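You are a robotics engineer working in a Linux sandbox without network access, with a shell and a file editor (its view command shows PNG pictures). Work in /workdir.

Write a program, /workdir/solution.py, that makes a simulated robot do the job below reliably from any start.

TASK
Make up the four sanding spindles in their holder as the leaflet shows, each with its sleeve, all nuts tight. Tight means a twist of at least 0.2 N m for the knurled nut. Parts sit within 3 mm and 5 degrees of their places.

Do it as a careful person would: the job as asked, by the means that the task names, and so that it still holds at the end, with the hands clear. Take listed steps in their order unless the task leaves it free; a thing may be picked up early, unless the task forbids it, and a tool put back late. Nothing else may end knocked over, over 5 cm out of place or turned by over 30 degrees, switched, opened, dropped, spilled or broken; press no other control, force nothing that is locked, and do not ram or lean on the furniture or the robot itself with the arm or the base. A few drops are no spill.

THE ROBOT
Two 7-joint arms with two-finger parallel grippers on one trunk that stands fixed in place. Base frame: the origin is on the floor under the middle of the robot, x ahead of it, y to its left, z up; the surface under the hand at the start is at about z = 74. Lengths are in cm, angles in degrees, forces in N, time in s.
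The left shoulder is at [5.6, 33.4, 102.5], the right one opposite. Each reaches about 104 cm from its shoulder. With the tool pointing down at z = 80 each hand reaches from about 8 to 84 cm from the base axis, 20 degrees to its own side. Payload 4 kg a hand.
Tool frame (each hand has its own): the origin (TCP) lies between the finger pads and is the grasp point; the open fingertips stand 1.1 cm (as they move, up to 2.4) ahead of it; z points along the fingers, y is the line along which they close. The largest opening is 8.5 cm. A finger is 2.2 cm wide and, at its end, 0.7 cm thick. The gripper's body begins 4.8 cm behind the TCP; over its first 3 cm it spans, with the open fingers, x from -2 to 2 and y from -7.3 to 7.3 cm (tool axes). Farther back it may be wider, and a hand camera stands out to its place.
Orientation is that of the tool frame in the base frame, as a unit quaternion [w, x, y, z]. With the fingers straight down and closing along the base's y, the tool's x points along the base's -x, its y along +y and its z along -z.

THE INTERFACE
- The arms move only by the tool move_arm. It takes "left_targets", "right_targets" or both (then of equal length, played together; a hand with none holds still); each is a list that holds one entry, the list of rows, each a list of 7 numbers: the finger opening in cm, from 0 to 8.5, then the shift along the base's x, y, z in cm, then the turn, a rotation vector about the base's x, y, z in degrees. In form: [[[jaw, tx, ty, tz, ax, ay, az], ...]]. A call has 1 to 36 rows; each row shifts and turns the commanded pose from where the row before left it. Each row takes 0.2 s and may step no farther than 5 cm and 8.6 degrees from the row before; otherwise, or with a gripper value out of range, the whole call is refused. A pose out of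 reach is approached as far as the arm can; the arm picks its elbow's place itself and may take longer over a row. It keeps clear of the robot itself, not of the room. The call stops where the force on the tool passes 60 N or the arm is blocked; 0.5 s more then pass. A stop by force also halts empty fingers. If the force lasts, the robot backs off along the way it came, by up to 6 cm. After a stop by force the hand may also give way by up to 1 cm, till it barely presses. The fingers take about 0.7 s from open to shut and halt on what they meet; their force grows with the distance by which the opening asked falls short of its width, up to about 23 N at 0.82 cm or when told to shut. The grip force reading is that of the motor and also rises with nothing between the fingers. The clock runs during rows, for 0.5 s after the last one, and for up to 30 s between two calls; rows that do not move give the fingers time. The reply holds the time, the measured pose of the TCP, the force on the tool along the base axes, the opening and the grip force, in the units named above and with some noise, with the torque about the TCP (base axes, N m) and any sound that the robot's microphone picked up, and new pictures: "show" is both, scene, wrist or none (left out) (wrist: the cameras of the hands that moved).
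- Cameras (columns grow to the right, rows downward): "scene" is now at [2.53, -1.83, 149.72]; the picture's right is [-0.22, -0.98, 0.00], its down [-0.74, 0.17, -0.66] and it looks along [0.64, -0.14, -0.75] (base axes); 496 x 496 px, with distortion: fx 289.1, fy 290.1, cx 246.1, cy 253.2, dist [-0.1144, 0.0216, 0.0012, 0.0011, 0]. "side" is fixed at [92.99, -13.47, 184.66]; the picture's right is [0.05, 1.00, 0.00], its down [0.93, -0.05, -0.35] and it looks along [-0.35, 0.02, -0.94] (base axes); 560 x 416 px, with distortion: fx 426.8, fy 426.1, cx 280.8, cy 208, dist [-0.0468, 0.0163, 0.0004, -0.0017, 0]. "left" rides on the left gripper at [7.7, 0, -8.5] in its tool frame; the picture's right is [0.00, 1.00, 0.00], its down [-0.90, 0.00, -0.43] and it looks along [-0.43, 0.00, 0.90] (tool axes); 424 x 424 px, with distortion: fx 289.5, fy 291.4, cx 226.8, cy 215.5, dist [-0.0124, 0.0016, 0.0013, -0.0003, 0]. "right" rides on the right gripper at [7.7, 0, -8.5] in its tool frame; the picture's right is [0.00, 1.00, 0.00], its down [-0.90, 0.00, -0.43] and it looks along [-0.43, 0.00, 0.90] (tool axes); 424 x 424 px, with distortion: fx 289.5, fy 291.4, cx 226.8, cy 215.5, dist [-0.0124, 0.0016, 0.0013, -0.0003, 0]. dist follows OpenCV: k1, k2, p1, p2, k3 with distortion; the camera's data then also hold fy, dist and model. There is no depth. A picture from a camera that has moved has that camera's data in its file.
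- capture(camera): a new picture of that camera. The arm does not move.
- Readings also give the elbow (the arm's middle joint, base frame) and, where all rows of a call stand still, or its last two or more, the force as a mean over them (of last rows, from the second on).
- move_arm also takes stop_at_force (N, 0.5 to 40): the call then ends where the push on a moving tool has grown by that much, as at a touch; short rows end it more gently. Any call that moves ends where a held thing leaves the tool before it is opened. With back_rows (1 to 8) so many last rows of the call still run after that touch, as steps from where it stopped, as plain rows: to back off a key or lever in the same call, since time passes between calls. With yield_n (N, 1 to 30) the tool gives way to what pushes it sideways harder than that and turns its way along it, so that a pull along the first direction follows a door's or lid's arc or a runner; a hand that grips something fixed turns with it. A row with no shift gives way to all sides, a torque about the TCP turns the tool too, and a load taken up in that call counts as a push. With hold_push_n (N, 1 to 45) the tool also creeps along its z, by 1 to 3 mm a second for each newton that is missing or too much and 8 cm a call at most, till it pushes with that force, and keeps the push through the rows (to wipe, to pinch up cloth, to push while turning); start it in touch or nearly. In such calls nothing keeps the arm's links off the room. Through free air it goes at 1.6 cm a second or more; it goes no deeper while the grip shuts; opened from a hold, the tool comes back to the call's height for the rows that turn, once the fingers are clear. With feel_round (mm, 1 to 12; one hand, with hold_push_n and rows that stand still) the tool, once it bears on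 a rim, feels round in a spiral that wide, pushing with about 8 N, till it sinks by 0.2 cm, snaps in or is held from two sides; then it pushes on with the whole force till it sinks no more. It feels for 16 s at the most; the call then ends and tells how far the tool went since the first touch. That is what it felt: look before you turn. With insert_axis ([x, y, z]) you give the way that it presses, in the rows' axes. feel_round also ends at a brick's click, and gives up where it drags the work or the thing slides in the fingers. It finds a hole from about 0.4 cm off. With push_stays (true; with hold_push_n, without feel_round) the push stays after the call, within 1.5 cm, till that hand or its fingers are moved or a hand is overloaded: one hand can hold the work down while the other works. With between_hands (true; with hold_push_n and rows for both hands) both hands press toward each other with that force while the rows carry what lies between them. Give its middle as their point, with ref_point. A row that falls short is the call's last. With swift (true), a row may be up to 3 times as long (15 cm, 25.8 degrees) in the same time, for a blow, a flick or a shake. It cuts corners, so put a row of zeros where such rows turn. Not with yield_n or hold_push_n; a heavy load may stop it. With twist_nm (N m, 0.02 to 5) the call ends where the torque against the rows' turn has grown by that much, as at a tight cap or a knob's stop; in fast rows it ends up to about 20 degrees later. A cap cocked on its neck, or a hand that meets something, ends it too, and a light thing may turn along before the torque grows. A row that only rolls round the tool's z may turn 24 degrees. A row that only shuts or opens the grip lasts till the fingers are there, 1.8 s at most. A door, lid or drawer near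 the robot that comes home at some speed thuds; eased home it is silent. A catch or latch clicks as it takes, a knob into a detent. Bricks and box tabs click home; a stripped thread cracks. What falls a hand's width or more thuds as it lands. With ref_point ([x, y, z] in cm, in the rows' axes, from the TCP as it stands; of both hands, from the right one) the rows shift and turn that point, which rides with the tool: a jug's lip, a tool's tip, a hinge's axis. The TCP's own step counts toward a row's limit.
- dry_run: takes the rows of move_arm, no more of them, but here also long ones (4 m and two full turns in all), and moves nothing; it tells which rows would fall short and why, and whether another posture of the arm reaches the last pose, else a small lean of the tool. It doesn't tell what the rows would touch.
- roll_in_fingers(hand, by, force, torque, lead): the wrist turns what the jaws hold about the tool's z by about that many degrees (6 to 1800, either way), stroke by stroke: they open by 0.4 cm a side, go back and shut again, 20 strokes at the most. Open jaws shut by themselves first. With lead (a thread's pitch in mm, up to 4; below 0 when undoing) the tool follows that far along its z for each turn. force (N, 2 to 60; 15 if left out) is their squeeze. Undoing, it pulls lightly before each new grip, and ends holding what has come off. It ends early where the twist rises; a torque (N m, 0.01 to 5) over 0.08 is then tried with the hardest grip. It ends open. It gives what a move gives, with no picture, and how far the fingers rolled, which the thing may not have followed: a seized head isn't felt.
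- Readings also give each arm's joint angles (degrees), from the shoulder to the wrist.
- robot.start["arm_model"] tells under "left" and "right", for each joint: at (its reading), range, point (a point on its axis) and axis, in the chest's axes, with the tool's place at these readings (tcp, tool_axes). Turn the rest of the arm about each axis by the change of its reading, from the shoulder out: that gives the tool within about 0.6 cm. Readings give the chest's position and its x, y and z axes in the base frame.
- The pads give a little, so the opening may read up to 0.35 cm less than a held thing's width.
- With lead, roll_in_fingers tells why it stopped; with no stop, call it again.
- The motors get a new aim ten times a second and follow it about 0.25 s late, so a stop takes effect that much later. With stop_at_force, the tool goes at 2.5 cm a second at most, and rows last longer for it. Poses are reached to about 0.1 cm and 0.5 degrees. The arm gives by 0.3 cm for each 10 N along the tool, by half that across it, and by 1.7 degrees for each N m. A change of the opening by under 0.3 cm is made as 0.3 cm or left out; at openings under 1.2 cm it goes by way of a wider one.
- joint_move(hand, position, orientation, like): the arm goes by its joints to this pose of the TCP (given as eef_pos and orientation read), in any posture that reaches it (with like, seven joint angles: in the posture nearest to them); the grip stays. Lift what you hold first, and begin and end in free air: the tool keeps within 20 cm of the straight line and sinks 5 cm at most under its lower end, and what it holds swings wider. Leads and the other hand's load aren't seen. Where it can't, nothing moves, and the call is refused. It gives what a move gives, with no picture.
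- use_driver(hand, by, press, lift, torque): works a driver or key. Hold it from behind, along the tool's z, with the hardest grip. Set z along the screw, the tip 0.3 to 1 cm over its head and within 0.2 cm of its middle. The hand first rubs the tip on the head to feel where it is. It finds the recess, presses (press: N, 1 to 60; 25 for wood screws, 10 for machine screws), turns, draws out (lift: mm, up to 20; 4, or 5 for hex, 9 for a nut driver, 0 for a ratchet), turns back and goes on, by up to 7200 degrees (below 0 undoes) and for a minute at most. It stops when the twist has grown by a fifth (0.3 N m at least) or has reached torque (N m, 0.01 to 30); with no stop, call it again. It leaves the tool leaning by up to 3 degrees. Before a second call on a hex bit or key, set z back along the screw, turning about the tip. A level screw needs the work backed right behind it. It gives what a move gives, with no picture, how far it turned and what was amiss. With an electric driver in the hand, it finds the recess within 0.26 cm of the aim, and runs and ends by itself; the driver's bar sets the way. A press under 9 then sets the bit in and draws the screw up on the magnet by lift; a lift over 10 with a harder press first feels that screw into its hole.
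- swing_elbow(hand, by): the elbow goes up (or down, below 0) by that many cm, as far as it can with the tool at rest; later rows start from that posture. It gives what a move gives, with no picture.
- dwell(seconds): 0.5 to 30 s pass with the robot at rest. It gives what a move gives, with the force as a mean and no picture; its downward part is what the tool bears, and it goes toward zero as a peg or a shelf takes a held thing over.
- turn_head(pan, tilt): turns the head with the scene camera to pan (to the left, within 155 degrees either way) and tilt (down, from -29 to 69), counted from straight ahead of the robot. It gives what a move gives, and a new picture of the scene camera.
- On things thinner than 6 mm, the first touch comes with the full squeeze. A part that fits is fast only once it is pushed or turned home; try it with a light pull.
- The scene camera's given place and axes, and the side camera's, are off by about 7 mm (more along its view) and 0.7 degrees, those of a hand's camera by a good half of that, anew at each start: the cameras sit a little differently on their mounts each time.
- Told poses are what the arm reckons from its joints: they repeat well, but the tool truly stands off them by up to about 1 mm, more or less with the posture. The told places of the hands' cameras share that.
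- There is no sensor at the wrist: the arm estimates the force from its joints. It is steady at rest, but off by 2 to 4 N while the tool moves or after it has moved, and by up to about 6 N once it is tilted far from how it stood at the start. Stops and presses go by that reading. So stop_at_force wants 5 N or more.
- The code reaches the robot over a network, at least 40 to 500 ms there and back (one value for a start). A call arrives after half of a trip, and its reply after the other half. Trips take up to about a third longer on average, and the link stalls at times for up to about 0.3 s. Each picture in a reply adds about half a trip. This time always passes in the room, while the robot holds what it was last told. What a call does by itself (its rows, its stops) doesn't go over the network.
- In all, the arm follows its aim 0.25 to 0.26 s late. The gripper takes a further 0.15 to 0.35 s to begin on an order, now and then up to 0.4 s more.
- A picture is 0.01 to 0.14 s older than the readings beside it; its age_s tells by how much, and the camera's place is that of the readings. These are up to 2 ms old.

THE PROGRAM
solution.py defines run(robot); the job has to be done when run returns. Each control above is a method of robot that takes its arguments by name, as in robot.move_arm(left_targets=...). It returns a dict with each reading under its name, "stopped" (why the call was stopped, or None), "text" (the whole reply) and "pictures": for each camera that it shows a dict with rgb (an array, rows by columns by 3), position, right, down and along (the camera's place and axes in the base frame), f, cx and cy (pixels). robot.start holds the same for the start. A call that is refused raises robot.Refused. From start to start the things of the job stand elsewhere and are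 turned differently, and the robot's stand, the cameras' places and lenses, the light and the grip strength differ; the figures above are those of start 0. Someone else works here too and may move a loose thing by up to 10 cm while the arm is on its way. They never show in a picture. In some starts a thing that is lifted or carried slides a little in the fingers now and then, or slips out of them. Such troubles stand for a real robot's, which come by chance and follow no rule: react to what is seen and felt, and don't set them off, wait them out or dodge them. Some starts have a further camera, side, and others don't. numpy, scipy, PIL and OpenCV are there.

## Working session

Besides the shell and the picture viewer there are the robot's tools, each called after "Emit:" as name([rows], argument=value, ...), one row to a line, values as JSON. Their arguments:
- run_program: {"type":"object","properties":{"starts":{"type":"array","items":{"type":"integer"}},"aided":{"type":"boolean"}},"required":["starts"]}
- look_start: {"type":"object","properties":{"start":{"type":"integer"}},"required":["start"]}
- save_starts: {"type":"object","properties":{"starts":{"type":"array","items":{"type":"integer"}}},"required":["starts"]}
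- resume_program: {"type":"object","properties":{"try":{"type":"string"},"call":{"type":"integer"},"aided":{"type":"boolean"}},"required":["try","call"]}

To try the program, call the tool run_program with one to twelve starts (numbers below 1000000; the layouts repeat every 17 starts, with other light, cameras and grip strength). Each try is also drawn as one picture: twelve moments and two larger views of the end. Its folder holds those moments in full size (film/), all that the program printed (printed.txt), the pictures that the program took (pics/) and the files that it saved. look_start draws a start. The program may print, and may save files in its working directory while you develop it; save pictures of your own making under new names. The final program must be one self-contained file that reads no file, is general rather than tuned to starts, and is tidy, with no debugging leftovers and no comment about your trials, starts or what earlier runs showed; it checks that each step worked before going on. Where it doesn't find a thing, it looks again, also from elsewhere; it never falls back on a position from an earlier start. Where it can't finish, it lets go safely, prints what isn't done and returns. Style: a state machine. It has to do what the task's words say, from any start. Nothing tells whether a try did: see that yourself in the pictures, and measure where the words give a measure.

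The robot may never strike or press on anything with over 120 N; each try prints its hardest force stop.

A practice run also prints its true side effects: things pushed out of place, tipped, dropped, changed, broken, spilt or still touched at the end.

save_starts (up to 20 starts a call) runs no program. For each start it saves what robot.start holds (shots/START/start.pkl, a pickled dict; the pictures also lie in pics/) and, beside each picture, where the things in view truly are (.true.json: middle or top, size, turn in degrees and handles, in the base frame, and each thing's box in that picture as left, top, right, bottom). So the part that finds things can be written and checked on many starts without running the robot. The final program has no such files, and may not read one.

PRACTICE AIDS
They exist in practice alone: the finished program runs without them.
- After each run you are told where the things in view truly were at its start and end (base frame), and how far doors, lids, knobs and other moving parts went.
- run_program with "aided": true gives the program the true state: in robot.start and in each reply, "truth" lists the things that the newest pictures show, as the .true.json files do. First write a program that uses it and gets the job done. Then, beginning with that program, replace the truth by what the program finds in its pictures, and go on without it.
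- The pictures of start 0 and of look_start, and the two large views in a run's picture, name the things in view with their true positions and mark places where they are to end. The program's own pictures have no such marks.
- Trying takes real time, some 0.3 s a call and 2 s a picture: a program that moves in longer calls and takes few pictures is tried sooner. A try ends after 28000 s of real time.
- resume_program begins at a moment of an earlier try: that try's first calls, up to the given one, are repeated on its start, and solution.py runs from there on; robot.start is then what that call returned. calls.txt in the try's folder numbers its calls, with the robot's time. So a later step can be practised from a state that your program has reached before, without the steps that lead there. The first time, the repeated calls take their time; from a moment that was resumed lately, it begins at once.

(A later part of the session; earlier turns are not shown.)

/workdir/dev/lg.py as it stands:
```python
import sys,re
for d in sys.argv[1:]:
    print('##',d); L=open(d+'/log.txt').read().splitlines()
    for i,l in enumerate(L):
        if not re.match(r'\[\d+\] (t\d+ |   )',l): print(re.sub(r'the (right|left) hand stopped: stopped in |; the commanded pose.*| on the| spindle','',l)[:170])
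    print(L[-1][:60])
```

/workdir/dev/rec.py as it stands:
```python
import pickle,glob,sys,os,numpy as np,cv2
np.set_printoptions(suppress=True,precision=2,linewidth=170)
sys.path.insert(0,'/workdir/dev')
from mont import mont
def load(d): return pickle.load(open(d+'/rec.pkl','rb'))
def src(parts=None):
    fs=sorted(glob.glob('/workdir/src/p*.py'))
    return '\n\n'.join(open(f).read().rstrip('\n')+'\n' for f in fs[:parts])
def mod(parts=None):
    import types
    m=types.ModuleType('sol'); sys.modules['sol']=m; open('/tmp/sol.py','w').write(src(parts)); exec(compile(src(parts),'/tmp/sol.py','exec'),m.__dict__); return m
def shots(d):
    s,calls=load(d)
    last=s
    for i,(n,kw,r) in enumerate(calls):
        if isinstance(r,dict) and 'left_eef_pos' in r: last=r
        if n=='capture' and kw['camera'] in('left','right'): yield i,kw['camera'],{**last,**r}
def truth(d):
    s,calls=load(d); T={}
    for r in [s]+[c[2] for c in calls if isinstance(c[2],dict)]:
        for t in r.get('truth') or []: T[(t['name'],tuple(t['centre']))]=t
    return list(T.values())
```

```bash
cd /workdir; cat src/p3_hand.py src/p4_scene.py src/p5_plan.py
```

```text
# ---------------------------------------------------------------- the arms

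TOUCH = 6.0     # N


class Trouble(Exception):
    """A step did not go as it should."""


@dataclass(frozen=True)
class Pose:
    """A pose of the TCP. The yaw is not wrapped, so it also tells how far the wrist is wound."""
    at: np.ndarray
    yaw: float
    lean: float = 0.0

    @property
    def axes(self):
        return attitude(self.yaw, self.lean)

    @property
    def wrist(self):
        return self.at - WRIST_BEHIND * self.axes[:, 2]

    def at_height(self, z):
        return replace(self, at=np.array([*self.at[:2], z]))

    def towards(self, other, share):
        return Pose(*(a + (b - a) * share for a, b in ((self.at, other.at), (self.yaw, other.yaw), (self.lean, other.lean))))


class Link:
    """The robot with its latest readings."""

    def __init__(self, robot):
        self.robot, self.reply = robot, robot.start

    def call(self, control, **arguments):
        self.reply = getattr(self.robot, control)(**arguments)
        return self.reply


class Hand:
    """One arm. Rows are steps from the commanded pose, so that pose is kept track of here."""

    def __init__(self, link, name):
        self.link, self.name = link, name
        self.side = 1 if name == "left" else -1
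        self.shoulder = np.array(link.reply["chest position"]) + [5.6, 33.4 * self.side, 0]
        self.mount, self.tones = np.zeros(6), []
        self.jaw = OPEN
        self.resync()

    def read(self, what):
        return self.link.reply[f"{self.name}_{what}"]

    @property
    def position(self):
        return np.array(self.read("eef_pos"), float)

    @property
    def axes(self):
        w, x, y, z = self.read("orientation")
        return Rotation.from_quat([x, y, z, w]).as_matrix()

    @property
    def opening(self):
        return min(max(self.read("opening"), 0.0), OPEN + 0.1)

    @property
    def pose(self):
        axes = self.axes
        yaw = math.degrees(math.atan2(-axes[0, 1], axes[1, 1]))
        by_joint = self.yaw_at(self.position, 165 - self.read("joint angles")[6])
        return Pose(self.position, yaw + 360 * round((by_joint - yaw) / 360), math.degrees(math.asin(axes[2, 0])))

    def yaw_at(self, point, winding):
        """The yaw at which the wrist is wound so far; at 180 the camera is on the side away from the shoulder."""
        return bearing(point - self.shoulder) + self.side * winding

    def winding(self, pose):
        return self.side * (pose.yaw - self.yaw_at(pose.at, 0))

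    def reaches(self, pose):
        """Whether the arm takes this pose elbow up, clear of its joints' ends and of a straight shoulder or wrist."""
        line = pose.wrist - self.shoulder
        span = np.linalg.norm(line)
        if not (26.5 < span < 72.0 and 20 < self.winding(pose) < 320):
            return False
        rise = math.asin(line[2] / span) + math.acos((UPPER_ARM ** 2 + span ** 2 - FOREARM ** 2) / (2 * UPPER_ARM * span))
        forearm = line - UPPER_ARM * (math.cos(rise) * heading(bearing(line)) + math.sin(rise) * UP)
        bend = math.acos(np.clip(forearm @ pose.axes[:, 2] / FOREARM, -1, 1))
        return math.degrees(rise) < 86 and 20 < math.degrees(bend) < 112

    def within_reach(self, pose, most=40):
        """The pose, with the least change of lean that brings it into reach."""
        leaning = (replace(pose, lean=pose.lean + change) for change in sorted(range(-most, most + 1, 4), key=abs))
        return next((other for other in leaning if self.reaches(other)), pose)

    def yaw_along(self, yaw, point):
        """That one of the yaws along a line at which the wrist is wound most comfortably."""
        return yaw + 180 * round((self.yaw_at(point, 150) - yaw) / 180)

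    def resync(self):
        self.aim, self.aim_axes = self.position, self.axes

    def send(self, rows, **options):
        """Plays rows of shift and turn; True if they ran to their end."""
        for first in range(0, len(rows), 36):
            batch = rows[first:first + 36]
            targets = {f"{self.name}_targets": [[[float(self.jaw), *map(float, row)] for row in batch]]}
            reply = self.link.call("move_arm", **targets, **options)
            if reply["stopped"] or "out of reach" in reply["text"]:
                self.resync()
                return False
            for row in batch:
                self.aim = self.aim + row[:3]
                self.aim_axes = Rotation.from_rotvec(row[3:], degrees=True).as_matrix() @ self.aim_axes
        return True

    def go(self, *poses, step=3.0, **options):
        """Goes in straight lines through the poses; True if it got there."""
        rows, here, axes = [], replace(self.pose, at=self.aim), self.aim_axes
        for goal in poses:
            swing = math.hypot(goal.yaw - here.yaw, goal.lean - here.lean)
            count = max(1, math.ceil(np.linalg.norm(goal.at - here.at) / step), math.ceil(swing / 7))
            for k in range(1, count + 1):
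                next_axes = here.towards(goal, k / count).axes
                rows.append(np.r_[(goal.at - here.at) / count, Rotation.from_matrix(next_axes @ axes.T).as_rotvec(degrees=True)])
                axes = next_axes
            here = goal
        return self.send(rows, **options)

    def must_go(self, *poses, **options):
        if not self.go(*poses, **options):
            raise Trouble(f"the {self.name} hand stopped: {self.link.reply['stopped'] or 'out of reach'}")

    def shift(self, by, step=3.0, **options):
        count = max(1, math.ceil(np.linalg.norm(by) / step))
        return self.send([np.r_[np.asarray(by, float) / count, 0, 0, 0]] * count, **options)

    def settle(self, pose, tolerance=0.04):
        """Takes out what the joints' friction leaves between the measured pose and this one."""
        for _ in range(4):
            off = pose.at - self.position
            twist = Rotation.from_matrix(pose.axes @ self.axes.T).as_rotvec(degrees=True)
            if np.linalg.norm(off * [1, 1, 0.4]) < tolerance and np.linalg.norm(twist[:2]) < 0.4:
                return
            if np.linalg.norm(off) > 1 or np.linalg.norm(twist) > 4 or not self.send([0.7 * np.r_[off, twist]]):
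                raise Trouble(f"the {self.name} hand is not where it should be")

    def touch_down(self, depth, step):
        """Goes down by this much at most; True if it met something. A stop that doesn't repeat was noise."""
        bottom, last = self.aim[2] - depth, np.inf
        while not self.shift((bottom - self.aim[2]) * UP, step, stop_at_force=TOUCH):
            if self.aim[2] > last - 0.1 or self.aim[2] <= bottom:
                return True
            last, step = self.aim[2], min(step, 0.1)
        return False

    def set_jaw(self, opening):
        self.jaw = min(opening, OPEN)
        self.shift(np.zeros(3))

    def lift_elbow(self):
        """Keeps the elbow above the line from shoulder to wrist; most strictly where it would stand out."""
        line, elbow = self.pose.wrist - self.shoulder, np.array(self.read("elbow")) - self.shoulder
        outwards = self.side * elbow @ np.cross(UP, line) / np.linalg.norm(line[:2])
        if abs(outwards) > 7 or outwards > 3 and self.side * elbow[1] > -3:
            self.link.call("swing_elbow", hand=self.name, by=25)
            self.resync()

    def unwind_shoulder(self):
        """Leaves the mirrored posture of the shoulder, in which the arm can't reach inwards."""
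        first, second, third, *rest = self.read("joint angles")
        if abs(first) > 80 and abs(third) > 80:
            self.link.call("joint_move", hand=self.name, position=self.read("eef_pos"), orientation=self.read("orientation"),
                           like=[first - math.copysign(180, first), -second, third - math.copysign(180, third), *rest])
            self.resync()

    def look(self):
        picture = self.link.robot.capture(camera=self.name)["pictures"][self.name]
        view = View(picture, self.position, self.opening, self.mount, self.tones)
        self.tones.append(view.tone)
        return view
# ---------------------------------------------------------------- what is known of the bench

class Scene:
    """The holder, the leaflet, the parts, and a map of where the table is bare or the stand's board lies."""
    CELL = 0.5

    def __init__(self, holder, leaflet):
        self.holder, self.table = holder, holder.origin[2]
        self.leaflet = leaflet and Frame(np.array([*leaflet.origin[:2], self.table]), leaflet.yaw)
        self.loose, self.mounted, self.flanges = [], [], flanges(holder)
        self.sights = []        # the pictures of a search, each with what is to be left out of it
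        self.grid = level_grid(MAP_LOW, MAP_HIGH, self.CELL, self.table)
        self.bare, self.board = np.zeros((2, *self.grid.shape[:2]), bool)
        self.board_gap = np.full(self.board.shape, 99.0)
        # The holder's block, tabs and spindles as boxes in its frame: from and to along it, half width, height.
        first, last = HOLDER_ENDS
        self.boxes = [(first, last, HOLDER_HALF_WIDTH, HOLDER_TOP), (first - 2.8, first, 1.4, 0.8), (last, last + 2.8, 1.4, 0.8)]
        self.boxes += [(at - 0.7, at + 0.7, 0.7, SPINDLE_TIP) for at in SPINDLE_AT]

    def alike(self, kind):
        """The mounted parts that have the colour of this kind."""
        return [part.points(0.1) for part in self.mounted if part.kind.family == kind.family]

    def fixtures(self):
        """The hulls of the holder's boxes and of the leaflet."""
        hulls = [self.holder.to_base(corners((a, b), (-half, half), (0, top))) for a, b, half, top in self.boxes]
        if self.leaflet:
            span = (-LEAFLET_HALF_WIDTH, LEAFLET_HALF_WIDTH)
            ridge = LEAFLET_HEIGHT * math.tan(math.radians(LEAFLET_LEAN))
            hulls.append(self.leaflet.to_base(np.r_[corners((0, LEAFLET_DEPTH), span, (0,)),
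                                                    corners((ridge,), span, (LEAFLET_HEIGHT,))]))
        return hulls

    def observe(self, view, held=None, sought=None, searching=False):
        """Takes in a picture; gives the loose parts that it shows.

        Those of the sought kind are found even if fallen, and in a search even if propped up.
        """
        blind = view.fingers | view.cover([held.points(0.4)] if held else [])
        hidden = blind | view.cover(self.fixtures() + [part.points(0.1) for part in self.mounted], 1)
        shown = find_upright(view, self.table, hidden)
        if sought and sought.family != "washer":
            sure = view.cover([part.points() for part in shown if part.support > 0.9], 2)
            shown += find_fallen(view, sought, self.table, hidden | sure)
        unseen = []
        for part in self.loose:
            rivals = [new for new in shown if overlap(part, new)]
            if any(abs(new.tilt - part.tilt) < 45 for new in rivals) and not part.propped:
                continue
            if again := track(view, part, blind) or track(view, part, hidden):
                shown = [other for other in shown if not (part.propped and other in rivals)] + [again]
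            elif not rivals and not has_gone(view, part, hidden):
                unseen.append(part)
        shown = distinct(shown)
        for part in self.propped_parts(view, sought) if searching else ():
            if not any(agree(part, other) and not other.propped for other in shown):
                shown = [other for other in shown if not overlap(part, other)] + [part]
                unseen = [other for other in unseen if not overlap(part, other)]
        self.loose = shown + unseen
        self.map_ground(view, hidden | view.cover([part.points(0.2) for part in self.loose]))
        return shown

    def propped_parts(self, view, kind):
        """The parts of this kind that this picture shows together with one of the last two of the search."""
        decoys = self.fixtures()[1:] + self.alike(kind)
        if kind.family == "washer":
            decoys += [flange.points() for flange in self.flanges]
        sight, earlier = (view, view.fingers | view.cover(decoys, 1)), self.sights[-2:]
        self.sights = earlier + [sight]
        return distinct(part for other in earlier for part in find_propped(sight, other, kind, self.holder))

    def forget(self, part):
        self.loose = [other for other in self.loose if other is not part]

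    def map_ground(self, view, hidden):
        below = apart(self.grid, view.eye) < 1.2 * (view.eye[2] - self.table)
        bare = below & (view.lay_flat([view.table & ~hidden], self.grid)[0] > 0.9)
        board = below & (view.lay_flat([view.wood & ~grow(hidden, 6)], self.grid + STAND_BOARD * UP)[0] > 0.9)
        board = cv2.morphologyEx(np.uint8(board), cv2.MORPH_OPEN, np.ones((2, 2))) > 0
        self.bare = (self.bare | bare) & ~board
        self.board = (self.board & ~bare) | board
        self.board_gap = cv2.distanceTransform(np.uint8(~self.board), cv2.DIST_L2, 5) * self.CELL - self.CELL

    def on_map(self, layer, points):
        return map_coordinates(layer, ((points[:, :2] - MAP_LOW) / self.CELL).T, order=1, mode="nearest")

    def gaps(self, points, but=None):
        """How far each point is from the things on the table, but for one part."""
        u, v, height = self.holder.from_base(points).T
        gaps = [np.max([a - u, u - b, np.abs(v) - half, height - top], axis=0) for a, b, half, top in self.boxes]
        gaps.append(np.maximum(self.on_map(self.board_gap, points), height - STAND_BOARD))
        gaps += [part.gap(points) for part in self.loose + self.mounted + self.flanges if part is not but]
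        if self.leaflet:
            u, v, _ = self.leaflet.from_base(points).T
            cos, sin, _ = heading(LEAFLET_LEAN)
            gaps.append(np.max([height * sin - u * cos, u - LEAFLET_DEPTH, np.abs(v) - LEAFLET_HALF_WIDTH,
                                height - LEAFLET_HEIGHT], axis=0) - 1.0)
        return np.min(gaps, axis=0)

    def clearance(self, pose, points):
        """The least gap of points that ride with the tool."""
        return self.gaps(pose.at + points @ pose.axes.T).min()

    def sight(self, eye, part):
        """How much room the view of a part has to spare; below 0, something hides it in part."""
        return self.gaps(np.linspace(part.middle + UP, eye, 30), part).min() - part.kind.radius

    def free_spot(self, near, suits):
        """A roomy and near place on the bare table that suits, else None."""
        bare = cv2.morphologyEx(np.uint8(self.bare), cv2.MORPH_CLOSE, np.ones((5, 5)))
        spots = self.grid[::4, ::4].reshape(-1, 3)
        room = np.minimum(self.on_map(cv2.distanceTransform(bare, cv2.DIST_L2, 5) * self.CELL, spots), self.gaps(spots))
        order = np.argsort(0.06 * apart(spots, near) - np.minimum(room, 8))
        return next(filter(suits, spots[order[room[order] > 4]]), None)
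# ---------------------------------------------------------------- planning

TRAVEL = 17.0           # height of the TCP over the table while it crosses the bench
OVERVIEW = 32.0
TIP_OVER_FOOT = {"drum": 2.3, "sleeve": 2.3, "washer": -0.2, "nut": 0.45}
PARKING = {"left": (38.0, 25.0, 102.0), "right": (33.0, -56.0, 102.0)}
INBOARD = 39.0          # the hand keeps to the right of this y if it can: the room at the left isn't seen
DETOUR = 2.5            # the cost of setting a part down and taking it anew
LEAST_ROOM = 0.15       # between the hand and anything but the part
FEELING = 0.5           # over this last stretch the fingers feel their way down to a part that is propped up
TURNING_LEAN = -30      # a fallen part taken at this lean is set down a quarter turn further


@dataclass
class Grip:
    """A way to take a part."""
    hand: Hand
    part: Solid
    pose: Pose
    spare: float = 1.6      # by how much the jaws are wider than the part as they come down
    cost: float = 0.0

    @property
    def width(self):
        return self.part.width(self.pose.axes[:, 1])

    @property
    def opening(self):
        return self.width + self.spare

    @property
    def points(self):
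        """Points all over the hand, as far down as it goes without feeling its way."""
        return self.pose.at + FEELING * self.part.propped * UP + hand_points(self.opening) @ self.pose.axes.T

    def following(self, part):
        """The same grip on the part as it is seen now."""
        swing = (bearing(part.axis) - bearing(self.part.axis) + 90) % 180 - 90 if self.part.slope > 0.1 else 0.0
        at = part.middle + turn("z", swing) @ (self.pose.at - self.part.middle)
        return replace(self, part=part, pose=Pose(at, self.pose.yaw + swing, self.pose.lean))


def grip_pose(part, yaw, lean, table):
    """The pose at which the shut fingers hold a part in its middle."""
    axes, sin = attitude(yaw, lean), math.sin(math.radians(lean))
    if part.propped:
        back, tips = 0.0, part.middle + 0.4 * axes[:, 2]
    elif part.upright:
        is_washer = part.kind.family == "washer"
        back = 0.85 if is_washer and lean else PAD_HALF_WIDTH * min(2 * sin, 0.6)
        floor = table + (0.05 if is_washer else 0.35) + (PAD_HALF_WIDTH - back) * sin
        tips = np.array([*part.foot[:2], max(part.foot[2] + TIP_OVER_FOOT[part.kind.family], floor)])
    else:
        back, tips = 0.0, part.bottom + max(part.half_height - 1.0, 0.2 + PAD_HALF_WIDTH * abs(sin)) * UP
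        if lean < 0:    # the pads must clear the table after the turn, too
            tips = tips + min(0.3, part.width(heading(yaw)) / 2 - 1.15) * heading(yaw)
    return Pose(tips - axes @ [-back, 0, fingertip(part.width(axes[:, 1]))], yaw, lean)


def carrying_pose(held, spot, yaw):
    """The pose at which a held part, given in the tool frame, rests on a spot, as upright as the lean allows."""
    lean = 0 if abs(held.axis[1]) > 0.7 else math.degrees(math.atan2(held.axis[0], -held.axis[2]))
    lean = np.clip((lean + 90) % 180 - 90, -20, 45) if held.kind.family == "washer" else (lean + 20) % 90 - 20
    return Pose(spot - held.moved(0, attitude(yaw, lean)).bottom, yaw, lean)


def can_work(hand, pose, table):
    """Whether the hand can come down to this pose, clear of the other one in its parking place."""
    other = PARKING["right" if hand.name == "left" else "left"]
    return (hand.reaches(pose) and hand.reaches(pose.at_height(min(pose.at[2] + 5.5, table + TRAVEL)))
            and hand.reaches(hand.within_reach(pose.at_height(table + TRAVEL), 12))
            and min(apart(pose.at, other), apart(pose.wrist, other)) > 22)


def grip_yaws(part, hand, angles=(0,)):
    """The yaws at which to take a part: any if it stands, else those at these angles to its axis."""
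    if part.slope < 0.1:
        return [hand.yaw_at(part.middle, winding) for winding in range(25, 320, 10)]
    return [hand.yaw_along(bearing(part.axis) + angle, part.middle) + more for angle in angles for more in (-180, 0, 180)]


def direct_poses(part, hand, table):
    """Poses, with their costs, that put an upright part straight on its spindle or turn a fallen one the right way."""
    for yaw in grip_yaws(part, hand):
        if not (part.propped or part.kind is NUT and part.lying and part.axis @ heading(yaw) > 0):
            yield grip_pose(part, yaw, 0 if part.upright else TURNING_LEAN, table), 0.0


def fetching_poses(part, hand, table):
    """Poses, with their costs, in which a part is only brought to a better place."""
    for yaw in grip_yaws(part, hand):
        for lean in range(0, 50, 10):
            yield grip_pose(part, yaw, lean, table), DETOUR + lean / 20


def awkward_poses(part, hand, table):
    """Like fetching_poses, for a part in a tight place: by its ends, askew, off its middle, or higher up."""
    is_washer = part.kind.family == "washer"
    angles = (0, -18, 18) + ((90, 72, 108) if part.slope > 0.97 and not is_washer else ())
    lifts = (0,) if is_washer or part.propped or part.kind.radius < 1.2 else (0, 0.6)
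    for yaw, lean in itertools.product(grip_yaws(part, hand, angles), range(0, 50, 5)):
        pose = grip_pose(part, yaw, lean, table)
        shifts = (0, 0.6, -0.6) if lean <= (0 if is_washer else 20) else (0,)
        for shift, lift in itertools.product(shifts, lifts):
            cost = DETOUR + lean / 20 + abs(shift) + 2 * lift + abs(skew(part, yaw)) / 15
            yield replace(pose, at=pose.at + shift * heading(yaw) + lift * UP), cost


def skew(part, yaw):
    """By how much jaws at this yaw turn a part as they close on it."""
    return (yaw - bearing(part.axis) + 45) % 90 - 45 if part.slope > 0.1 else 0.0


def plan_grip(scene, part, hand, poses, failed=()):
    """The best grip at one of these poses, with room and a free view, unlike those that failed; else None."""
    poses = [(pose, cost) for pose, cost in poses(part, hand, scene.table) if can_work(hand, pose, scene.table)]
    grips = []
    for spare, penalty in ((1.6, 0), (0.8, 1)):
        for pose, cost in poses:
            grip = Grip(hand, part, pose, spare)
            points = grip.points
            room = scene.gaps(points, part).min()
            if min(room, part.gap(points).min()) > LEAST_ROOM:
                sight = min(scene.sight(pose.at + pose.axes @ CAMERA_AT + above * UP, part) for above in (4, 12))
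                repeats = sum(old.hand is hand and apart(old.pose.at, pose.at) < 2 and abs(old.pose.yaw - pose.yaw) < 45
                              for old in failed)
                grip.cost = (cost + penalty + ((hand.winding(pose) - 170) / 150) ** 2 + 2 * max(0, 1.5 - room)
                             + 10 * max(0, 0.4 - room) + max(0, -sight) + max(0, points[:, 1].max() - INBOARD) + 2 * repeats)
                grips.append(grip)
        if any(grip.cost < DETOUR for grip in grips):
            break
    return min(grips, key=lambda grip: grip.cost, default=None)


def plan_route(scene, hand, start, end):
    """Waypoints between two poses at the height of travel; they draw back where reach or room is short."""
    points = hand_points(OPEN)[::3]

    def drawn_back(pose):
        at = hand.shoulder + min(apart(pose.at, hand.shoulder), 44) * heading(bearing(pose.at - hand.shoulder))
        return Pose(np.array([*at[:2], pose.at[2]]), pose.yaw)

    def passable(route):
        poses = [a.towards(b, share) for a, b in zip([start] + route, route) for share in np.linspace(0.1, 0.9, 12)]
        return all(hand.reaches(pose) and scene.clearance(pose, points) > 0.5 for pose in poses)

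    routes = [end], [drawn_back(start), end], [drawn_back(end), end], [drawn_back(start), drawn_back(end), end]
    return next((route for route in routes if passable(route)), routes[-1])
```

```bash
cd /workdir; sed -n 1,300p src/p6_job.py
```

```text
# ---------------------------------------------------------------- the job

TABLE = 74.0
SOFT_SQUEEZE = 0.32     # a harder grip cracks a sleeve and closes a drum's bore
TIGHT = 0.2             # N m
THREAD_LEAD = 1.25      # mm
SETBACKS_PER_STEP = 14


class State(Enum):
    SURVEY = auto()
    CALIBRATE = auto()
    NEXT_STEP = auto()
    CHOOSE = auto()
    SEARCH = auto()
    APPROACH = auto()
    GRASP = auto()
    SET_DOWN = auto()
    ALIGN = auto()
    FIT = auto()
    TIGHTEN = auto()
    CHECK = auto()
    RESEAT = auto()
    RECOVER = auto()
    FINISH = auto()
    END = auto()


@dataclass(eq=False)
class Step:
    """One part to be put on one spindle."""
    kind: Kind
    spindle: int
    setbacks: int = 0
    offered: bool = False       # a part has been over the spindle, and may be on it
    twist: float = 0.0          # to which a nut was tightened
    done: bool = False
    failed: list = field(default_factory=list)      # the grips that did not get hold of a part

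    def __str__(self):
        return f"{self.kind} on the {SIZES[self.spindle]} spindle"

    @property
    def seat(self):
        """The height of the seated part's foot over the table."""
        if self.kind is NUT:
            return DRUM_TOP + (WASHERS[0].height if self.spindle else 0.0)
        return DRUM_TOP if self.kind.family == "washer" else FLANGE_TOP


class Job:
    """The state machine: each state is the method of its name, which gives the next state."""

    def __init__(self, robot):
        self.link = Link(robot)
        self.left, self.right = Hand(self.link, "left"), Hand(self.link, "right")
        self.steps = [Step(kind, SIZES.index(kind.size)) for kind in DRUMS + SLEEVES + WASHERS]
        self.steps += [Step(NUT, spindle) for spindle in range(4)]
        self.views = []         # the pictures of the survey
        self.scene = None
        self.stations = []      # for each spindle: the hand that fits its parts, its yaw, and where it sees the axis
        self.step = self.grip = None
        self.hand = self.left   # the hand at work; the other one is parked
        self.held = None        # the part in its fingers, in the tool frame
        self.viewpoints = []    # from where the step's part is still to be looked for, in groups

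    def run(self):
        state = State.SURVEY
        while state is not State.END:
            try:
                state = getattr(self, state.name.lower())()
            except (Trouble, self.link.robot.Refused) as trouble:
                print(f"{self.step or 'getting ready'}: {trouble}")
                state = self.after_trouble(state)

    def after_trouble(self, state):
        if state is State.FINISH:
            return State.END
        if self.step is None:
            return State.FINISH
        self.step.setbacks += 1
        if state in (State.APPROACH, State.GRASP):
            self.step.failed.append(self.grip)
            self.plan_search(self.grip.part.middle)
        return State.RECOVER if self.step.setbacks <= SETBACKS_PER_STEP + 2 else State.FINISH

    # ---- moving about and looking

    @property
    def table(self):
        return self.scene.table if self.scene else TABLE

    def use(self, hand):
        if hand is not self.hand:
            self.park()
            self.hand = hand

    def park(self):
        self.travel(Pose(np.array(PARKING[self.hand.name]), 180 * self.hand.side))
        self.hand.unwind_shoulder()

    def rise(self):
        pose = self.hand.pose
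        if pose.at[2] < self.table + TRAVEL - 0.5:
            self.hand.must_go(self.hand.within_reach(pose.at_height(self.table + TRAVEL)), step=1.5)

    def travel(self, goal):
        """Crosses the bench at a safe height, to the goal or to a place above it."""
        hand = self.hand
        self.rise()
        start, end = hand.pose, hand.within_reach(goal.at_height(max(goal.at[2], self.table + TRAVEL)))
        for waypoint in plan_route(self.scene, hand, start, end) if self.scene else [end]:
            stride = 1 if hand is self.left else 2
            legs = 1 + int(max(abs(waypoint.yaw - start.yaw) / 60, apart(waypoint.at, start.at) / 20) / stride)
            for leg in range(1, legs + 1):
                hand.must_go(start.towards(waypoint, leg / legs))
                hand.lift_elbow()
            start = waypoint

    def overview(self, x, y):
        """The hand and pose that look straight down on a place from high up."""
        hand = self.left if y > 0 else self.right
        return hand, Pose(np.array([x, y, self.table + OVERVIEW]), 180 * hand.side, 28)

    def look_from(self, hand, pose):
        self.use(hand)
        self.travel(pose)
        return hand.look()

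    def further_viewpoints(self):
        places = [(48, y) for y in (-12, -36, -60)] + [(72, y) for y in (-60, -36, -12, 6, 24)]
        places += [(58, 22), (48, 22), (48, 2), (58, 2), (58, -12), (58, -36), (58, -60)]
        return [self.overview(x, y) for x, y in places]

    def plan_search(self, place=None):
        """Lines up the views of a search: first close ones from several sides of a place, if one is given."""
        self.scene.sights, self.viewpoints = [], [[viewpoint] for viewpoint in self.further_viewpoints()]
        if place is not None:
            hand = min((self.left, self.right), key=lambda hand: apart(hand.shoulder, place))
            at = np.array([*place[:2], self.table + TRAVEL + 5])
            poses = [hand.within_reach(Pose(at, hand.yaw_at(at, winding), 10)) for winding in (250, 180, 110)]
            self.viewpoints.insert(0, [(hand, pose) for pose in poses
                                       if hand.reaches(pose) and self.scene.clearance(pose, hand_points(OPEN)) > 1])

    # ---- getting ready

    def survey(self):
        """Looks over the bench with both hand cameras, and finds the holder and the leaflet."""
        for y in (-12, -36, -60, 22, 2):
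            self.add_view(*self.overview(58, y))
        others = iter(self.further_viewpoints())
        while (holder := find_holder(self.views, TABLE)) is None:
            viewpoint = next(others, None)
            if viewpoint is None:
                raise Trouble("the holder is not to be seen")
            self.add_view(*viewpoint)
        self.rebuild_scene(holder)
        return State.CALIBRATE

    def add_view(self, hand, pose):
        try:
            self.views.append(self.look_from(hand, pose))
        except Trouble as trouble:
            print(f"getting ready: one view is left out, {trouble}")

    def rebuild_scene(self, holder):
        self.scene = Scene(holder, find_leaflet(self.views, holder.origin[2]))
        for view in self.views:
            self.scene.observe(view)

    def calibrate(self):
        """Sights the flanges from all sides and feels the table's height, to correct holder and cameras."""
        holder = self.scene.holder
        for hand, along in ((self.left, 4), (self.right, 12)):
            at = holder.to_base([along, 0, TRAVEL + 1])
            for winding in (220, 290, 130, 45):
                pose = hand.within_reach(Pose(at, hand.yaw_at(at, winding)))
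                if hand.reaches(pose) and abs(pose.lean) < 25 and self.scene.clearance(pose, hand_points(OPEN)) > 1:
                    self.add_view(hand, pose)
        holder = Frame(np.array([*holder.origin[:2], self.feel_table()]), holder.yaw)
        for _ in range(2):
            sightings = [(view, seen) for view in self.views if (seen := sight_flanges(view, holder, view.fingers))]
            if len(sightings) < 3:
                raise Trouble("the holder's flanges are not to be seen")
            holder = calibrate(sightings, holder, 0.04)
            for view in self.views:
                view.place()
        self.rebuild_scene(holder)
        self.stations = [self.sight_spindle(spindle) for spindle in range(4)]
        return State.NEXT_STEP

    def feel_table(self):
        hand = self.hand

        def over(spot):
            return Pose(spot + (fingertip(3.0) + 3) * UP, hand.yaw_at(spot, 180))

        spot = self.scene.free_spot(self.scene.holder.to_base([12, -12, 0]), lambda spot: can_work(hand, over(spot), TABLE))
        if spot is None:
            raise Trouble("no free place on the table")
        pose = over(spot)
        hand.jaw = 3.0
        self.travel(pose)
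        hand.must_go(pose, stop_at_force=2 * TOUCH)
        if not hand.touch_down(6, 0.15):
            raise Trouble("the table is not to be felt")
        height = hand.position[2] - fingertip(hand.opening)
        self.rise()
        hand.jaw = OPEN
        return height

    def sight_spindle(self, spindle):
        """Measures a spindle's place in the posture in which parts are put on it."""
        flange = self.scene.flanges[spindle]
        at = flange.foot + (TRAVEL - 2 - FLANGE_TOP) * UP
        poses = {hand: Pose(at, hand.yaw_along(self.scene.holder.yaw, at)) for hand in (self.right, self.left)}
        hand = next((hand for hand in poses if can_work(hand, poses[hand], self.table)),
                    min(poses, key=lambda hand: apart(hand.shoulder, at)))
        self.use(hand)
        self.travel(poses[hand])
        hand.must_go(poses[hand])
        view = hand.look()
        hidden = view.fingers | view.cover([Solid(Kind("spindle", "", 0.65, 6.4), flange.foot).points()], 2)
        seen = fit_solid(view, flange, hidden, (0.15, 0.15, 0, 0, 0, 0.05))
        axis = seen.foot if seen.support > 0.7 and apart(seen.foot, flange.foot) < 0.25 else flange.foot
        return hand, poses[hand].yaw, axis - FLANGE_TOP * UP

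    # ---- fetching a part

    def next_step(self):
        """Takes up the first step that is neither done nor given up, and needs none that was given up."""
        given_up = {step.spindle for step in self.steps if not step.done and step.setbacks > SETBACKS_PER_STEP}
        self.step = next((step for step in self.steps if not step.done and step.spindle not in given_up), None)
        self.plan_search()
        return State.CHOOSE if self.step else State.FINISH

    def choose(self):
        """Chooses part, hand and grip: if it can, so that the part goes straight to its spindle."""
        parts = [part for part in self.scene.loose if part.kind == self.step.kind]
        grips = [plan_grip(self.scene, part, self.taker(part), direct_poses, self.step.failed) for part in parts]
        for poses, too_dear in ((fetching_poses, DETOUR), (awkward_poses, 3 * DETOUR)):
            if not any(grip and grip.cost < too_dear for grip in grips):
                grips += [plan_grip(self.scene, part, hand, poses, self.step.failed)
                          for part in parts for hand in (self.left, self.right)]
        if not any(grips):
            return State.SEARCH
        self.grip = min(filter(None, grips), key=lambda grip: grip.cost - 10 * grip.part.support)
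        return State.APPROACH

    def taker(self, part):
        """The hand that puts an upright part on its spindle, or that turns a fallen one."""
        return self.stations[self.step.spindle][0] if part.upright else self.right

    def search(self):
        if not self.viewpoints:
            print(f"{self.step}: found no such part within reach")
            self.step.setbacks = SETBACKS_PER_STEP + 1
            return State.NEXT_STEP
        for hand, pose in self.viewpoints.pop(0):
            hand.jaw = OPEN
            self.scene.observe(self.look_from(hand, pose), sought=self.step.kind, searching=True)
        return State.CHOOSE

    def approach(self):
        """Comes down over the part in two stages, and measures it anew at each."""
        hand = self.grip.hand
        self.use(hand)
        self.rise()
        hand.jaw = self.grip.opening
        self.travel(self.grip.pose)
        self.confirm_part()
        part, pose = self.grip.part, self.grip.pose
        hand.must_go(pose.at_height(part.middle[2] + part.half_height + fingertip(hand.jaw) + 2.7), step=1.5)
        self.confirm_part()
        return State.GRASP

    def confirm_part(self):
        """Measures the part anew, unless something known hides it."""
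        old, view = self.grip.part, self.hand.look()
        blocked = self.scene.sight(view.eye, old) < -0.6 * old.kind.radius
        shown = self.scene.observe(view, sought=old.kind)
        part = next((part for part in shown if agree(part, old) and part.propped == old.propped
                     and (part.axis @ old.axis > 0 or old.kind is not NUT)), None)
        if part is None and blocked and old in self.scene.loose:
            return
        if part is None:
            self.scene.forget(old)
            raise Trouble("the part is not as it was seen")
        self.grip = self.grip.following(part)
        if self.scene.gaps(self.grip.points, part).min() < LEAST_ROOM - 0.1:
            raise Trouble("something is in the fingers' way")

    def grasp(self):
        """Shuts the fingers on the part, and measures how it sits in them."""
        hand, part, pose, width = self.hand, self.grip.part, self.grip.pose, self.grip.width
        self.scene.forget(part)
        hand.must_go(pose.at_height(hand.aim[2]))
        if part.propped or part.kind.family == "washer" and part.foot[2] < self.table + 1:
            advance = (fingertip(width) - fingertip(hand.opening)) * pose.axes[:, 2] @ -UP
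            hand.must_go(pose.at_height(pose.at[2] + FEELING), step=0.5, stop_at_force=1.5 * TOUCH)
```

```bash
cd /workdir; sed -n 301,560p src/p6_job.py; cat dev/pe.py dev/build.sh dev/hook.py dev/trace.py
```

```text
            if not hand.touch_down(FEELING + (advance + 0.2 if part.propped else 1.0), 0.08) and not part.propped:
                raise Trouble("the table is not to be felt")
            pose = pose.at_height(hand.position[2] + advance)
            hand.must_go(pose)
        else:
            hand.must_go(pose, step=0.5, stop_at_force=1.5 * TOUCH)
            hand.settle(pose)
        hand.set_jaw(width - SOFT_SQUEEZE if part.kind.family in ("drum", "sleeve") else 0.0)
        if not self.grips(width):
            raise Trouble(f"the fingers shut to {hand.opening:.2f} cm, not on the part")
        self.hold(centred(part.kind, part.middle, turn("z", skew(part, pose.yaw)) @ part.axis))
        self.hold(self.measure_held(hand.look(), self.carried, (0.2, 0.1, 0, 0, 0, 0.08)))
        self.plan_search()
        direct = (part.upright and not part.propped and hand is self.taker(part) and pose.lean == 0
                  and np.linalg.norm(pose.at - grip_pose(part, pose.yaw, 0, self.table).at) < 0.4)
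        return State.ALIGN if direct else State.SET_DOWN

    def grips(self, width):
        return abs(self.hand.opening - width) < 0.3 and self.hand.read("grip_force") > 1.5

    def still_holds(self):
        return self.grips(self.held.width([0, 1, 0]))

    def hold(self, part):
        axes = self.hand.axes
        self.held = part.moved(-axes.T @ self.hand.position, axes.T)

    @property
    def carried(self):
        """The held part in the base frame."""
        return self.held.moved(self.hand.position, self.hand.axes)

    def measure_held(self, view, guess, slack):
        hidden = view.fingers | view.cover(self.scene.alike(guess.kind))
        part = fit_solid(view, guess, hidden, slack, (6, 3, 2), self.hand.pose.yaw)
        if part.support < 0.6:
            raise Trouble("the part does not sit in the fingers as it should")
        return part

    def follow_slide(self, view):
        """Measures how far the held part has slid down in the fingers, and takes that into account."""
        known = self.carried
        slide = best_shift(view, [known], view.fingers, np.arange(0.1, -2, -0.05)[:, None] * UP)
        part = self.measure_held(view, replace(known, foot=known.foot + slide), (0.04, 0.04, 0.2, 0, 1.5, 0.02))
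        slid = known.foot[2] - part.foot[2]
        if part.tilt > 3:
            self.hold(part)
            raise Trouble("the part has turned in the fingers")
        if slid > 0.25:
            self.hold(replace(known, foot=known.foot - slid * UP))
        return slid

    def set_down(self):
        """Sets the part on a free spot where it can be taken directly; a fallen one gets its quarter turn."""
        hand, kind = self.hand, self.held.kind
        points = hand_points(hand.opening + 1.6)
        steep = carrying_pose(self.held, np.zeros(3), 0).lean > 45

        def over(spot):
            return carrying_pose(self.held, spot, hand.yaw_at(spot, winding))

        def placed(spot):
            return resting(kind, spot, over(spot).axes @ self.held.axis)

        def suits(spot):
            pose, part = over(spot), placed(spot)
            return (can_work(hand, pose, self.table) and abs(pose.wrist[1] + 15) < 45
                    and apart(spot, PARKING["left"]) > 25 and apart(spot, self.taker(part).shoulder) < 64
                    and self.scene.clearance(pose, points) > 1.5
                    and (grip := plan_grip(self.scene, part, self.taker(part), direct_poses)) and grip.cost < 1)

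        for winding in (100, 80) if steep else (180, 100, 260):
            if (spot := self.scene.free_spot(self.stations[self.step.spindle][2], suits)) is not None:
                break
        else:
            raise Trouble("no free place on the table")
        self.travel(over(spot))
        self.scene.observe(hand.look(), self.carried)
        if not suits(spot):
            raise Trouble("the spot is not free any more")
        hand.must_go(over(spot + 3 * UP), step=1.5)
        hand.must_go(over(spot + 1.5 * UP), step=0.5, stop_at_force=1.5 * TOUCH)
        hand.touch_down(2.0, 0.12)
        self.scene.loose.append(replace(placed(np.array([*self.carried.middle[:2], self.table])), support=1.0))
        self.let_go()
        self.step.offered = False
        return State.CHOOSE

    def let_go(self):
        self.hand.set_jaw(self.hand.opening + 1.4)
        self.held = None
        self.rise()

    # ---- putting it on

    def align(self):
        """Brings the part over its spindle, as it sits in the fingers now."""
        hand, (_, yaw, axis) = self.hand, self.stations[self.step.spindle]
        above = axis + (SPINDLE_TIP + 1.6) * UP
        self.travel(carrying_pose(self.held, above, yaw))
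        self.step.offered = True
        hand.must_go(carrying_pose(self.held, above, yaw), step=1.0)
        if self.follow_slide(hand.look()) > (1.5 if self.step.kind.height > 2 else 0.25):
            raise Trouble("the part has slid too far in the fingers")
        pose = carrying_pose(self.held, above - 1.0 * UP, yaw)
        hand.must_go(pose, step=0.3)
        hand.settle(pose)
        return State.FIT

    def foot_height(self):
        return self.carried.bottom[2] - self.table

    def fit(self):
        """Lowers the part on to its seat; a nut only on to the start of the thread."""
        hand, family = self.hand, self.step.kind.family
        over_seat, tolerance, step = {"washer": (0.2, 0.3, 0.15), "nut": (THREAD_RUN, 0.16, 0.06)}.get(family, (0, 1.5, 0.2))
        rest = self.step.seat + over_seat
        for attempt in range(4):
            if attempt:
                hand.send([np.zeros(6)] * 2, hold_push_n=7, feel_round=3)
                hand.resync()
            hand.touch_down(self.foot_height() - rest + 0.4, step)
            if not self.still_holds():
                raise Trouble("the part has left the fingers")
            if self.foot_height() < rest + tolerance:
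                break
        else:
            raise Trouble("the part does not go on")
        if family == "nut":
            return State.TIGHTEN
        self.let_go()
        return State.CHECK

    def tighten(self):
        """Runs the nut down its thread until it stops, and turns it home twice over."""
        hand, step, self.held = self.hand, self.step, None
        step.twist = 0.0
        for _ in range(8):
            reply = self.link.call("roll_in_fingers", hand=hand.name, by=720, torque=TIGHT, lead=THREAD_LEAD)
            hand.resync()
            if reply["stopped"] and (first := self.turn_home()) and (second := self.turn_home()):
                step.twist = max(first, second)
                break
        hand.set_jaw(2 * NUT.radius + 1.4)
        self.rise()
        hand.lift_elbow()
        return State.CHECK

    def turn_home(self):
        """Turns the nut on with the hardest grip; gives the twist that it withstood, 0 if it still turned.

        While the fingers slide round a nut that stands, its knurl makes their opening ripple.
        They open before the hand stops, because the least turn back would loosen the nut.
        """
        hand, axis = self.hand, self.stations[self.step.spindle][2]
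        start = Pose(np.array([*axis[:2], hand.position[2]]), hand.yaw_at(axis, 170) + 60)

        def roll(by, rows=1):
            hand.send([np.r_[0, 0, 0, 0, 0, by]] * rows)
            return hand.opening, hand.read("moment")[2]

        hand.jaw = 2 * NUT.radius + 1.4
        hand.must_go(start)
        hand.settle(start)
        hand.set_jaw(0.0)
        if not self.grips(2 * NUT.radius):
            raise Trouble("the nut is not in the fingers")
        roll(-8, 8)
        openings, twists = np.transpose([roll(-3) for _ in range(20)])
        hand.jaw = 2 * NUT.radius + 1.4
        roll(-2, 6)
        if min(np.ptp(openings[:10]), np.ptp(openings[10:])) < 0.05:
            return 0.0
        return np.sort(twists)[-4:].mean() - np.mean([roll(7)[1] for _ in range(10)])

    def check(self):
        """Looks whether the part sits on its seat; if none shows, also from two other sides."""
        step = self.step
        hand, yaw, axis = self.stations[step.spindle]
        seat = Solid(step.kind, axis + step.seat * UP)
        hand.jaw = OPEN
        for other_yaw in (yaw, hand.yaw_at(axis, 185), hand.yaw_at(axis, 130)):
            view = self.look_from(hand, Pose(axis + TRAVEL * UP, other_yaw))
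            hidden = view.fingers | view.cover(self.scene.alike(step.kind))
            if part := find_on_spindle(view, seat, SPINDLE_TIP + 0.3 - step.seat, hidden):
                break
        else:
            step.offered, step.twist = False, 0.0
            return State.CHOOSE
        seated = part.foot[2] - seat.foot[2] < 0.3 and part.tilt < 5
        if not seated or step.kind is NUT and step.twist < TIGHT:
            self.grip = Grip(hand, part, grip_pose(part, yaw, 0, self.table))
            return State.RESEAT
        self.scene.mounted.append(seat)
        self.scene.observe(view)
        step.done = True
        return State.NEXT_STEP

    def reseat(self):
        """Takes hold of a part that hangs on its spindle, to lift or unscrew it and put it on anew."""
        hand, step = self.hand, self.step
        print(f"{step}: not home yet")
        step.setbacks += 1
        if step.setbacks > SETBACKS_PER_STEP:
            return State.NEXT_STEP
        hand.jaw = self.grip.opening
        self.travel(self.grip.pose)
        if step.kind is not NUT:
            return State.GRASP
        hand.must_go(self.grip.pose, step=0.5, stop_at_force=1.5 * TOUCH)
        if step.setbacks % 2 or self.grip.part.foot[2] < self.table + step.seat + 0.2:
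            return State.TIGHTEN
        step.twist = 0.0
        for _ in range(2):
            if self.link.call("roll_in_fingers", hand=hand.name, by=-1440, lead=-THREAD_LEAD)["stopped"]:
                break
        hand.resync()
        hand.set_jaw(0.0)
        if not self.grips(2 * NUT.radius):
            raise Trouble("the nut is not in the fingers")
        pose = hand.pose
        self.hold(Solid(NUT, pose.at + self.grip.part.foot - self.grip.pose.at))
        return State.SET_DOWN

    # ---- after a setback, and at the end

    def recover(self):
        hand = self.hand
        hand.resync()
        lost = self.held and not self.still_holds()
        if lost:
            self.held = None
            self.step.offered |= apart(hand.position, self.stations[self.step.spindle][2]) < 6
            self.plan_search(hand.position)
        if self.held:
            self.rise()
            return State.SET_DOWN
        hand.set_jaw(max(hand.jaw, self.grip.opening if self.grip else OPEN))
        self.rise()
        if self.step.setbacks > SETBACKS_PER_STEP:
            return State.NEXT_STEP
        if self.step.offered:
            return State.CHECK
        return State.SEARCH if lost or len(self.step.failed) > 1 else State.CHOOSE

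    def finish(self):
        undone = [str(step) for step in self.steps if not step.done]
        twists = ", ".join(f"{step.twist:.2f}" for step in self.steps if step.kind is NUT)
        print("Not done: " + "; ".join(undone) if undone else f"All four spindles are made up; twists felt at the nuts: {twists} N m.")
        self.hand.resync()
        if self.held:
            self.hand.touch_down(self.foot_height() + 0.5, 0.3)
            self.let_go()
        self.park()
        return State.END


def run(robot):
    Job(robot).run()
# searches of a run replayed through the current finder, against the truth
from ev import *
import re,time
def work(d):
    log=open(d+'/log.txt').read().splitlines(); kind=None; K={}; starts=set(); confirm=set()
    for k,l in enumerate(log):
        n=int(l[1:l.index(']')])
        if '=====' in l and 'None' not in l: kind=next(q for f in S.FAMILIES.values() for q in f if l.split('===== ')[1].startswith(str(q)+' on'))
        if 'sees' in l:
            K[n]=kind; nxt=next(x for x in log[k:] if 'sees' not in x)
            if ' search ' not in nxt: confirm.add(n)
        if ' recover ' in l or ' grasp ' in l: starts.add(n)
    sc0=None; out=[]; ims=[]; last=0; st={}
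    for v,sc in frames(d):
        if v.i not in K or K[v.i].family not in('washer','nut'): continue
        if sc0 is None or any(last<=s<v.i for s in starts): sc0=sc; fresh=v.i not in confirm
        sc0.mounted=[m for m in sc.mounted if m.foot[2]>77.1 and m.t['tilt']<10]; last=v.i; k=K[v.i]
        before=[p for p in sc0.loose if p.kind==k]
        sh=[p for p in sc0.observe(v,sought=k,searching=v.i not in confirm) if p.kind==k]
        T=[t for t in v.T if t.kind==k and t not in sc0.mounted]
        for p in sh:
            t=min(T,key=lambda t:S.apart(t.middle,p.middle),default=None)
            if t is None or S.apart(t.middle,p.middle)>1: key='false'
            else:
                dt=abs(min(t.t['tilt'],180-t.t['tilt'])-min(p.tilt,180-p.tilt)); dz=p.middle[2]-t.middle[2]
                key='ok' if dt<8 and abs(dz)<.35 else 'off'
            key+='P'*p.propped; st[key]=st.get(key,0)+1
            if key[:2]!='ok': out.append(f'{d[-2:]}:{v.i} {key} {k} {p.middle} t{p.tilt:.0f} s{p.support:.2f} v{p.visible:.2f} true {t and (t.middle,t.t["tilt"])}'); ims.append((cv2.resize(crop(v,p,40),None,fx=2,fy=2),f'{d[-2:]}:{v.i} {key}'))
        if v.i in confirm:
            for p in before:
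                if S.apart(p.middle,v.tcp)<3 and not any(S.agree(p,q) for q in sh):
                    b=sc0.sight(v.eye,p)<-.6*p.kind.radius; key='blocked' if b else 'lost'; st[key]=st.get(key,0)+1
                    if not b: out.append(f'{d[-2:]}:{v.i} lost {k} {p.middle} t{p.tilt:.0f}'); ims.append((cv2.resize(crop(v,p,40),None,fx=2,fy=2),f'{d[-2:]}:{v.i} lost'))
    return out,ims,st
R=pmap(work,sorted(glob.glob('/workdir/runs/'+sys.argv[1])))
for r in R: print(r[2]); print('\n'.join(r[0][:14]))
ims=sum((r[1][:12] for r in R),[])
if ims: mont([i[0] for i in ims],'/workdir/dev/m.png',8,1,[i[1] for i in ims])
cd /workdir; (python3 -c "import sys; sys.path.insert(0,'dev'); from rec import *; print(src(),end='')"; for f in "$@"; do cat dev/$f.py; done) > solution.py; python3 -m pyflakes solution.py 2>/dev/null; python3 -c "import solution"; wc -l solution.py


# ---- development hook: records every call
import pickle as _pk, traceback as _tb, builtins as _bi
class _Rec:
    def __init__(s, robot):
        s._r = robot; s.start = robot.start; s.Refused = robot.Refused; s.calls = []
    def __getattr__(s, name):
        f = getattr(s._r, name)
        def g(**kw):
            try:
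                r = f(**kw)
            except s._r.Refused as e:
                s.calls.append((name, kw, 'REFUSED ' + str(e))); raise
            s.calls.append((name, kw, r)); return r
        return g
_run = run
def run(robot):
    global print
    rec = _Rec(robot); f = open('log.txt', 'w')
    def print(*a): _bi.print(f'[{len(rec.calls)}]', *a, file=f, flush=True)
    try:
        _run(rec)
    except Exception:
        print(_tb.format_exc()); _bi.print(_tb.format_exc()[-600:])
    finally:
        _pk.dump((rec.start, rec.calls), open('rec.pkl', 'wb'))


# ---- development trace
def _wrap(name):
    f = getattr(Job, name)
    def g(self, *a, **k):
        r = f(self, *a, **k); h = self.hand
        np.set_printoptions(suppress=True, precision=2, linewidth=200)
        x = ''
        if name == 'choose' and r is State.APPROACH:
            q = self.grip; x = f'{q.hand.name} {q.part.foot} w{q.hand.winding(q.pose):.0f} l{q.pose.lean} c{q.cost:.1f}'
        elif name == 'next_step': x = f'===== {self.step}'
        elif name == 'calibrate': x = f'{self.scene.holder} ' + ' '.join(f'{s[0].name[0]}{s[2][:2]}' for s in self.stations) + f' loose {len(self.scene.loose)}'
        elif name == 'measure_held':
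            c = self.carried; x = f'{r.foot} d{h.axes.T @ (r.foot - c.foot)} tilt {r.tilt:.1f} g{r.grown:.2f} s{r.support:.2f} v{r.visible:.2f} o{h.opening} gf{h.read("grip_force")}'
        else: x = f'{h.name} {h.position} F{h.read("ft_force")}' + (f' foot {self.foot_height():.2f}' if self.held else '')
        print(f't{self.link.reply["t"]:.0f} {name}', x); return r
    setattr(Job, name, g)
for _n in [s.name.lower() for s in State if s is not State.END] + ['measure_held']: _wrap(_n)
_lg = Job.let_go
def _let_go(self):
    if self.held: print(f'   let go at {self.foot_height():.2f} F{self.hand.read("ft_force")}')
    _lg(self)
Job.let_go = _let_go

_fos = find_on_spindle
def find_on_spindle(view, seat, *a):
    p = _fos(view, seat, *a)
    print('   on spindle', p and f'{p.foot - seat.foot} tilt {p.tilt:.0f} s{p.support:.2f} v{p.visible:.2f}'); return p

_th = Job.turn_home
def _turn_home(self):
    r = _th(self); print(f'   turned home {r:.2f}'); return r
Job.turn_home = _turn_home

_obs = Scene.observe
def _observe(self, view, held=None, sought=None, searching=False):
    r = _obs(self, view, held, sought, searching)
    if sought: print('   sees', [f'{p.middle} t{p.tilt:.0f} y{bearing(p.axis):.0f}{" P" * p.propped} s{p.support:.2f}' for p in r if p.kind == sought])
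    return r
Scene.observe = _observe
```

```bash
cd /workdir; cp -r src dev/src_v23; cat dev/ed.py; cat dev/ev.py | head -60; python3 dev/lg.py runs/022_start57 | head -40
```

```text
def sub(p,*pairs):
    p='/workdir/src/'+p; s=open(p).read()
    for a,b in pairs:
        if isinstance(a,tuple):
            i=s.index(a[0]); j=s.index(a[1],i) if a[1] else len(s); s=s[:i]+b+s[j:]
        else:
            assert s.count(a)==1,(p,a,s.count(a)); s=s.replace(a,b)
    open(p,'w').write(s)
# offline data: calibrated views with truth
from rec import *
import itertools
S=mod()
def cal(d):
    f=d+'/cal.pkl'
    if not os.path.exists(f):
        M={'left':np.zeros(6),'right':np.zeros(6)}
        vs=[S.View(r['pictures'][h],r[h+'_eef_pos'],r[h+'_opening'],M[h]) for i,h,r in itertools.islice(shots(d),13)]
        H=S.find_holder(vs[:5],74)
        for it in range(2):
            H=S.calibrate([(v,s) for v in vs if (s:=S.sight_flanges(v,H,v.fingers))],H,.04)
            for v in vs: v.place()
        L=S.find_leaflet(vs,74); pickle.dump((H.origin,H.yaw,M,(L.origin,L.yaw)),open(f,'wb'))
    o,y,M,L=pickle.load(open(f,'rb')); return S.Frame(o,y),M,S.Frame(*L)
def kind_of(t):
    k=[q for f in S.FAMILIES.values() for q in f if q.family in t['name'] and q.size in t['name'] and 'stand' not in t['name']]
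    return k[0] if k else None
def frames(d):
    H,M,L=cal(d)
    for i,h,r in shots(d):
        v=S.View(r['pictures'][h],r[h+'_eef_pos'],r[h+'_opening'],M[h]); v.i=i+1; v.g=r[h+'_grip_force']; v.h=h
        sc=S.Scene(H,L); v.T=[]
        for t in r.get('truth') or []:
            k=kind_of(t)
            if not k: continue
            s=S.Solid(k,np.array(t['centre'])-[0,0,k.height/2]); s.t=t; v.T.append(s)
            s.where='held' if v.g>1.5 and np.linalg.norm(s.middle-v.tcp)<4.5 else 'mounted' if min(S.apart(s.foot,f.foot) for f in S.flanges(H))<.6 else 'loose'
            if s.where=='mounted': sc.mounted.append(s)
        yield v,sc
def crop(v,s,half=50):
    c=np.int32(np.clip(v.project(s.middle),half,423-half)); return v.rgb[c[1]-half:c[1]+half,c[0]-half:c[0]+half,::-1].astype(np.uint8)
def pmap(f,xs):
    from multiprocessing import Pool
    cv2.setNumThreads(1); return Pool(2).map(f,xs,1)
## runs/022_start57
[410] large washer large: row 5 (left hand): the held thing left the tool
[426] large washer large: the part is not as it was seen
[440] large washer large: the part is not as it was seen
[457] large washer large: the part is not as it was seen
[474] large washer large: the part is not as it was seen
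[489] large washer large: the part is not as it was seen
[509] large washer large: the part is not as it was seen
[526] large washer large: the part is not as it was seen
[540] large washer large: the part is not as it was seen
[555] large washer large: the part is not as it was seen
[572] large washer large: the part is not as it was seen
[587] large washer large: the part is not as it was seen
[607] large washer large: the part is not as it was seen
[623] large washer large: the part is not as it was seen
[637] large washer large: the part is not as it was seen
[948] Not done: large washer large; nut large
[950] t1974 finish right [ 32.97 -56.12 102.04] F[2.6, -0.1,
```

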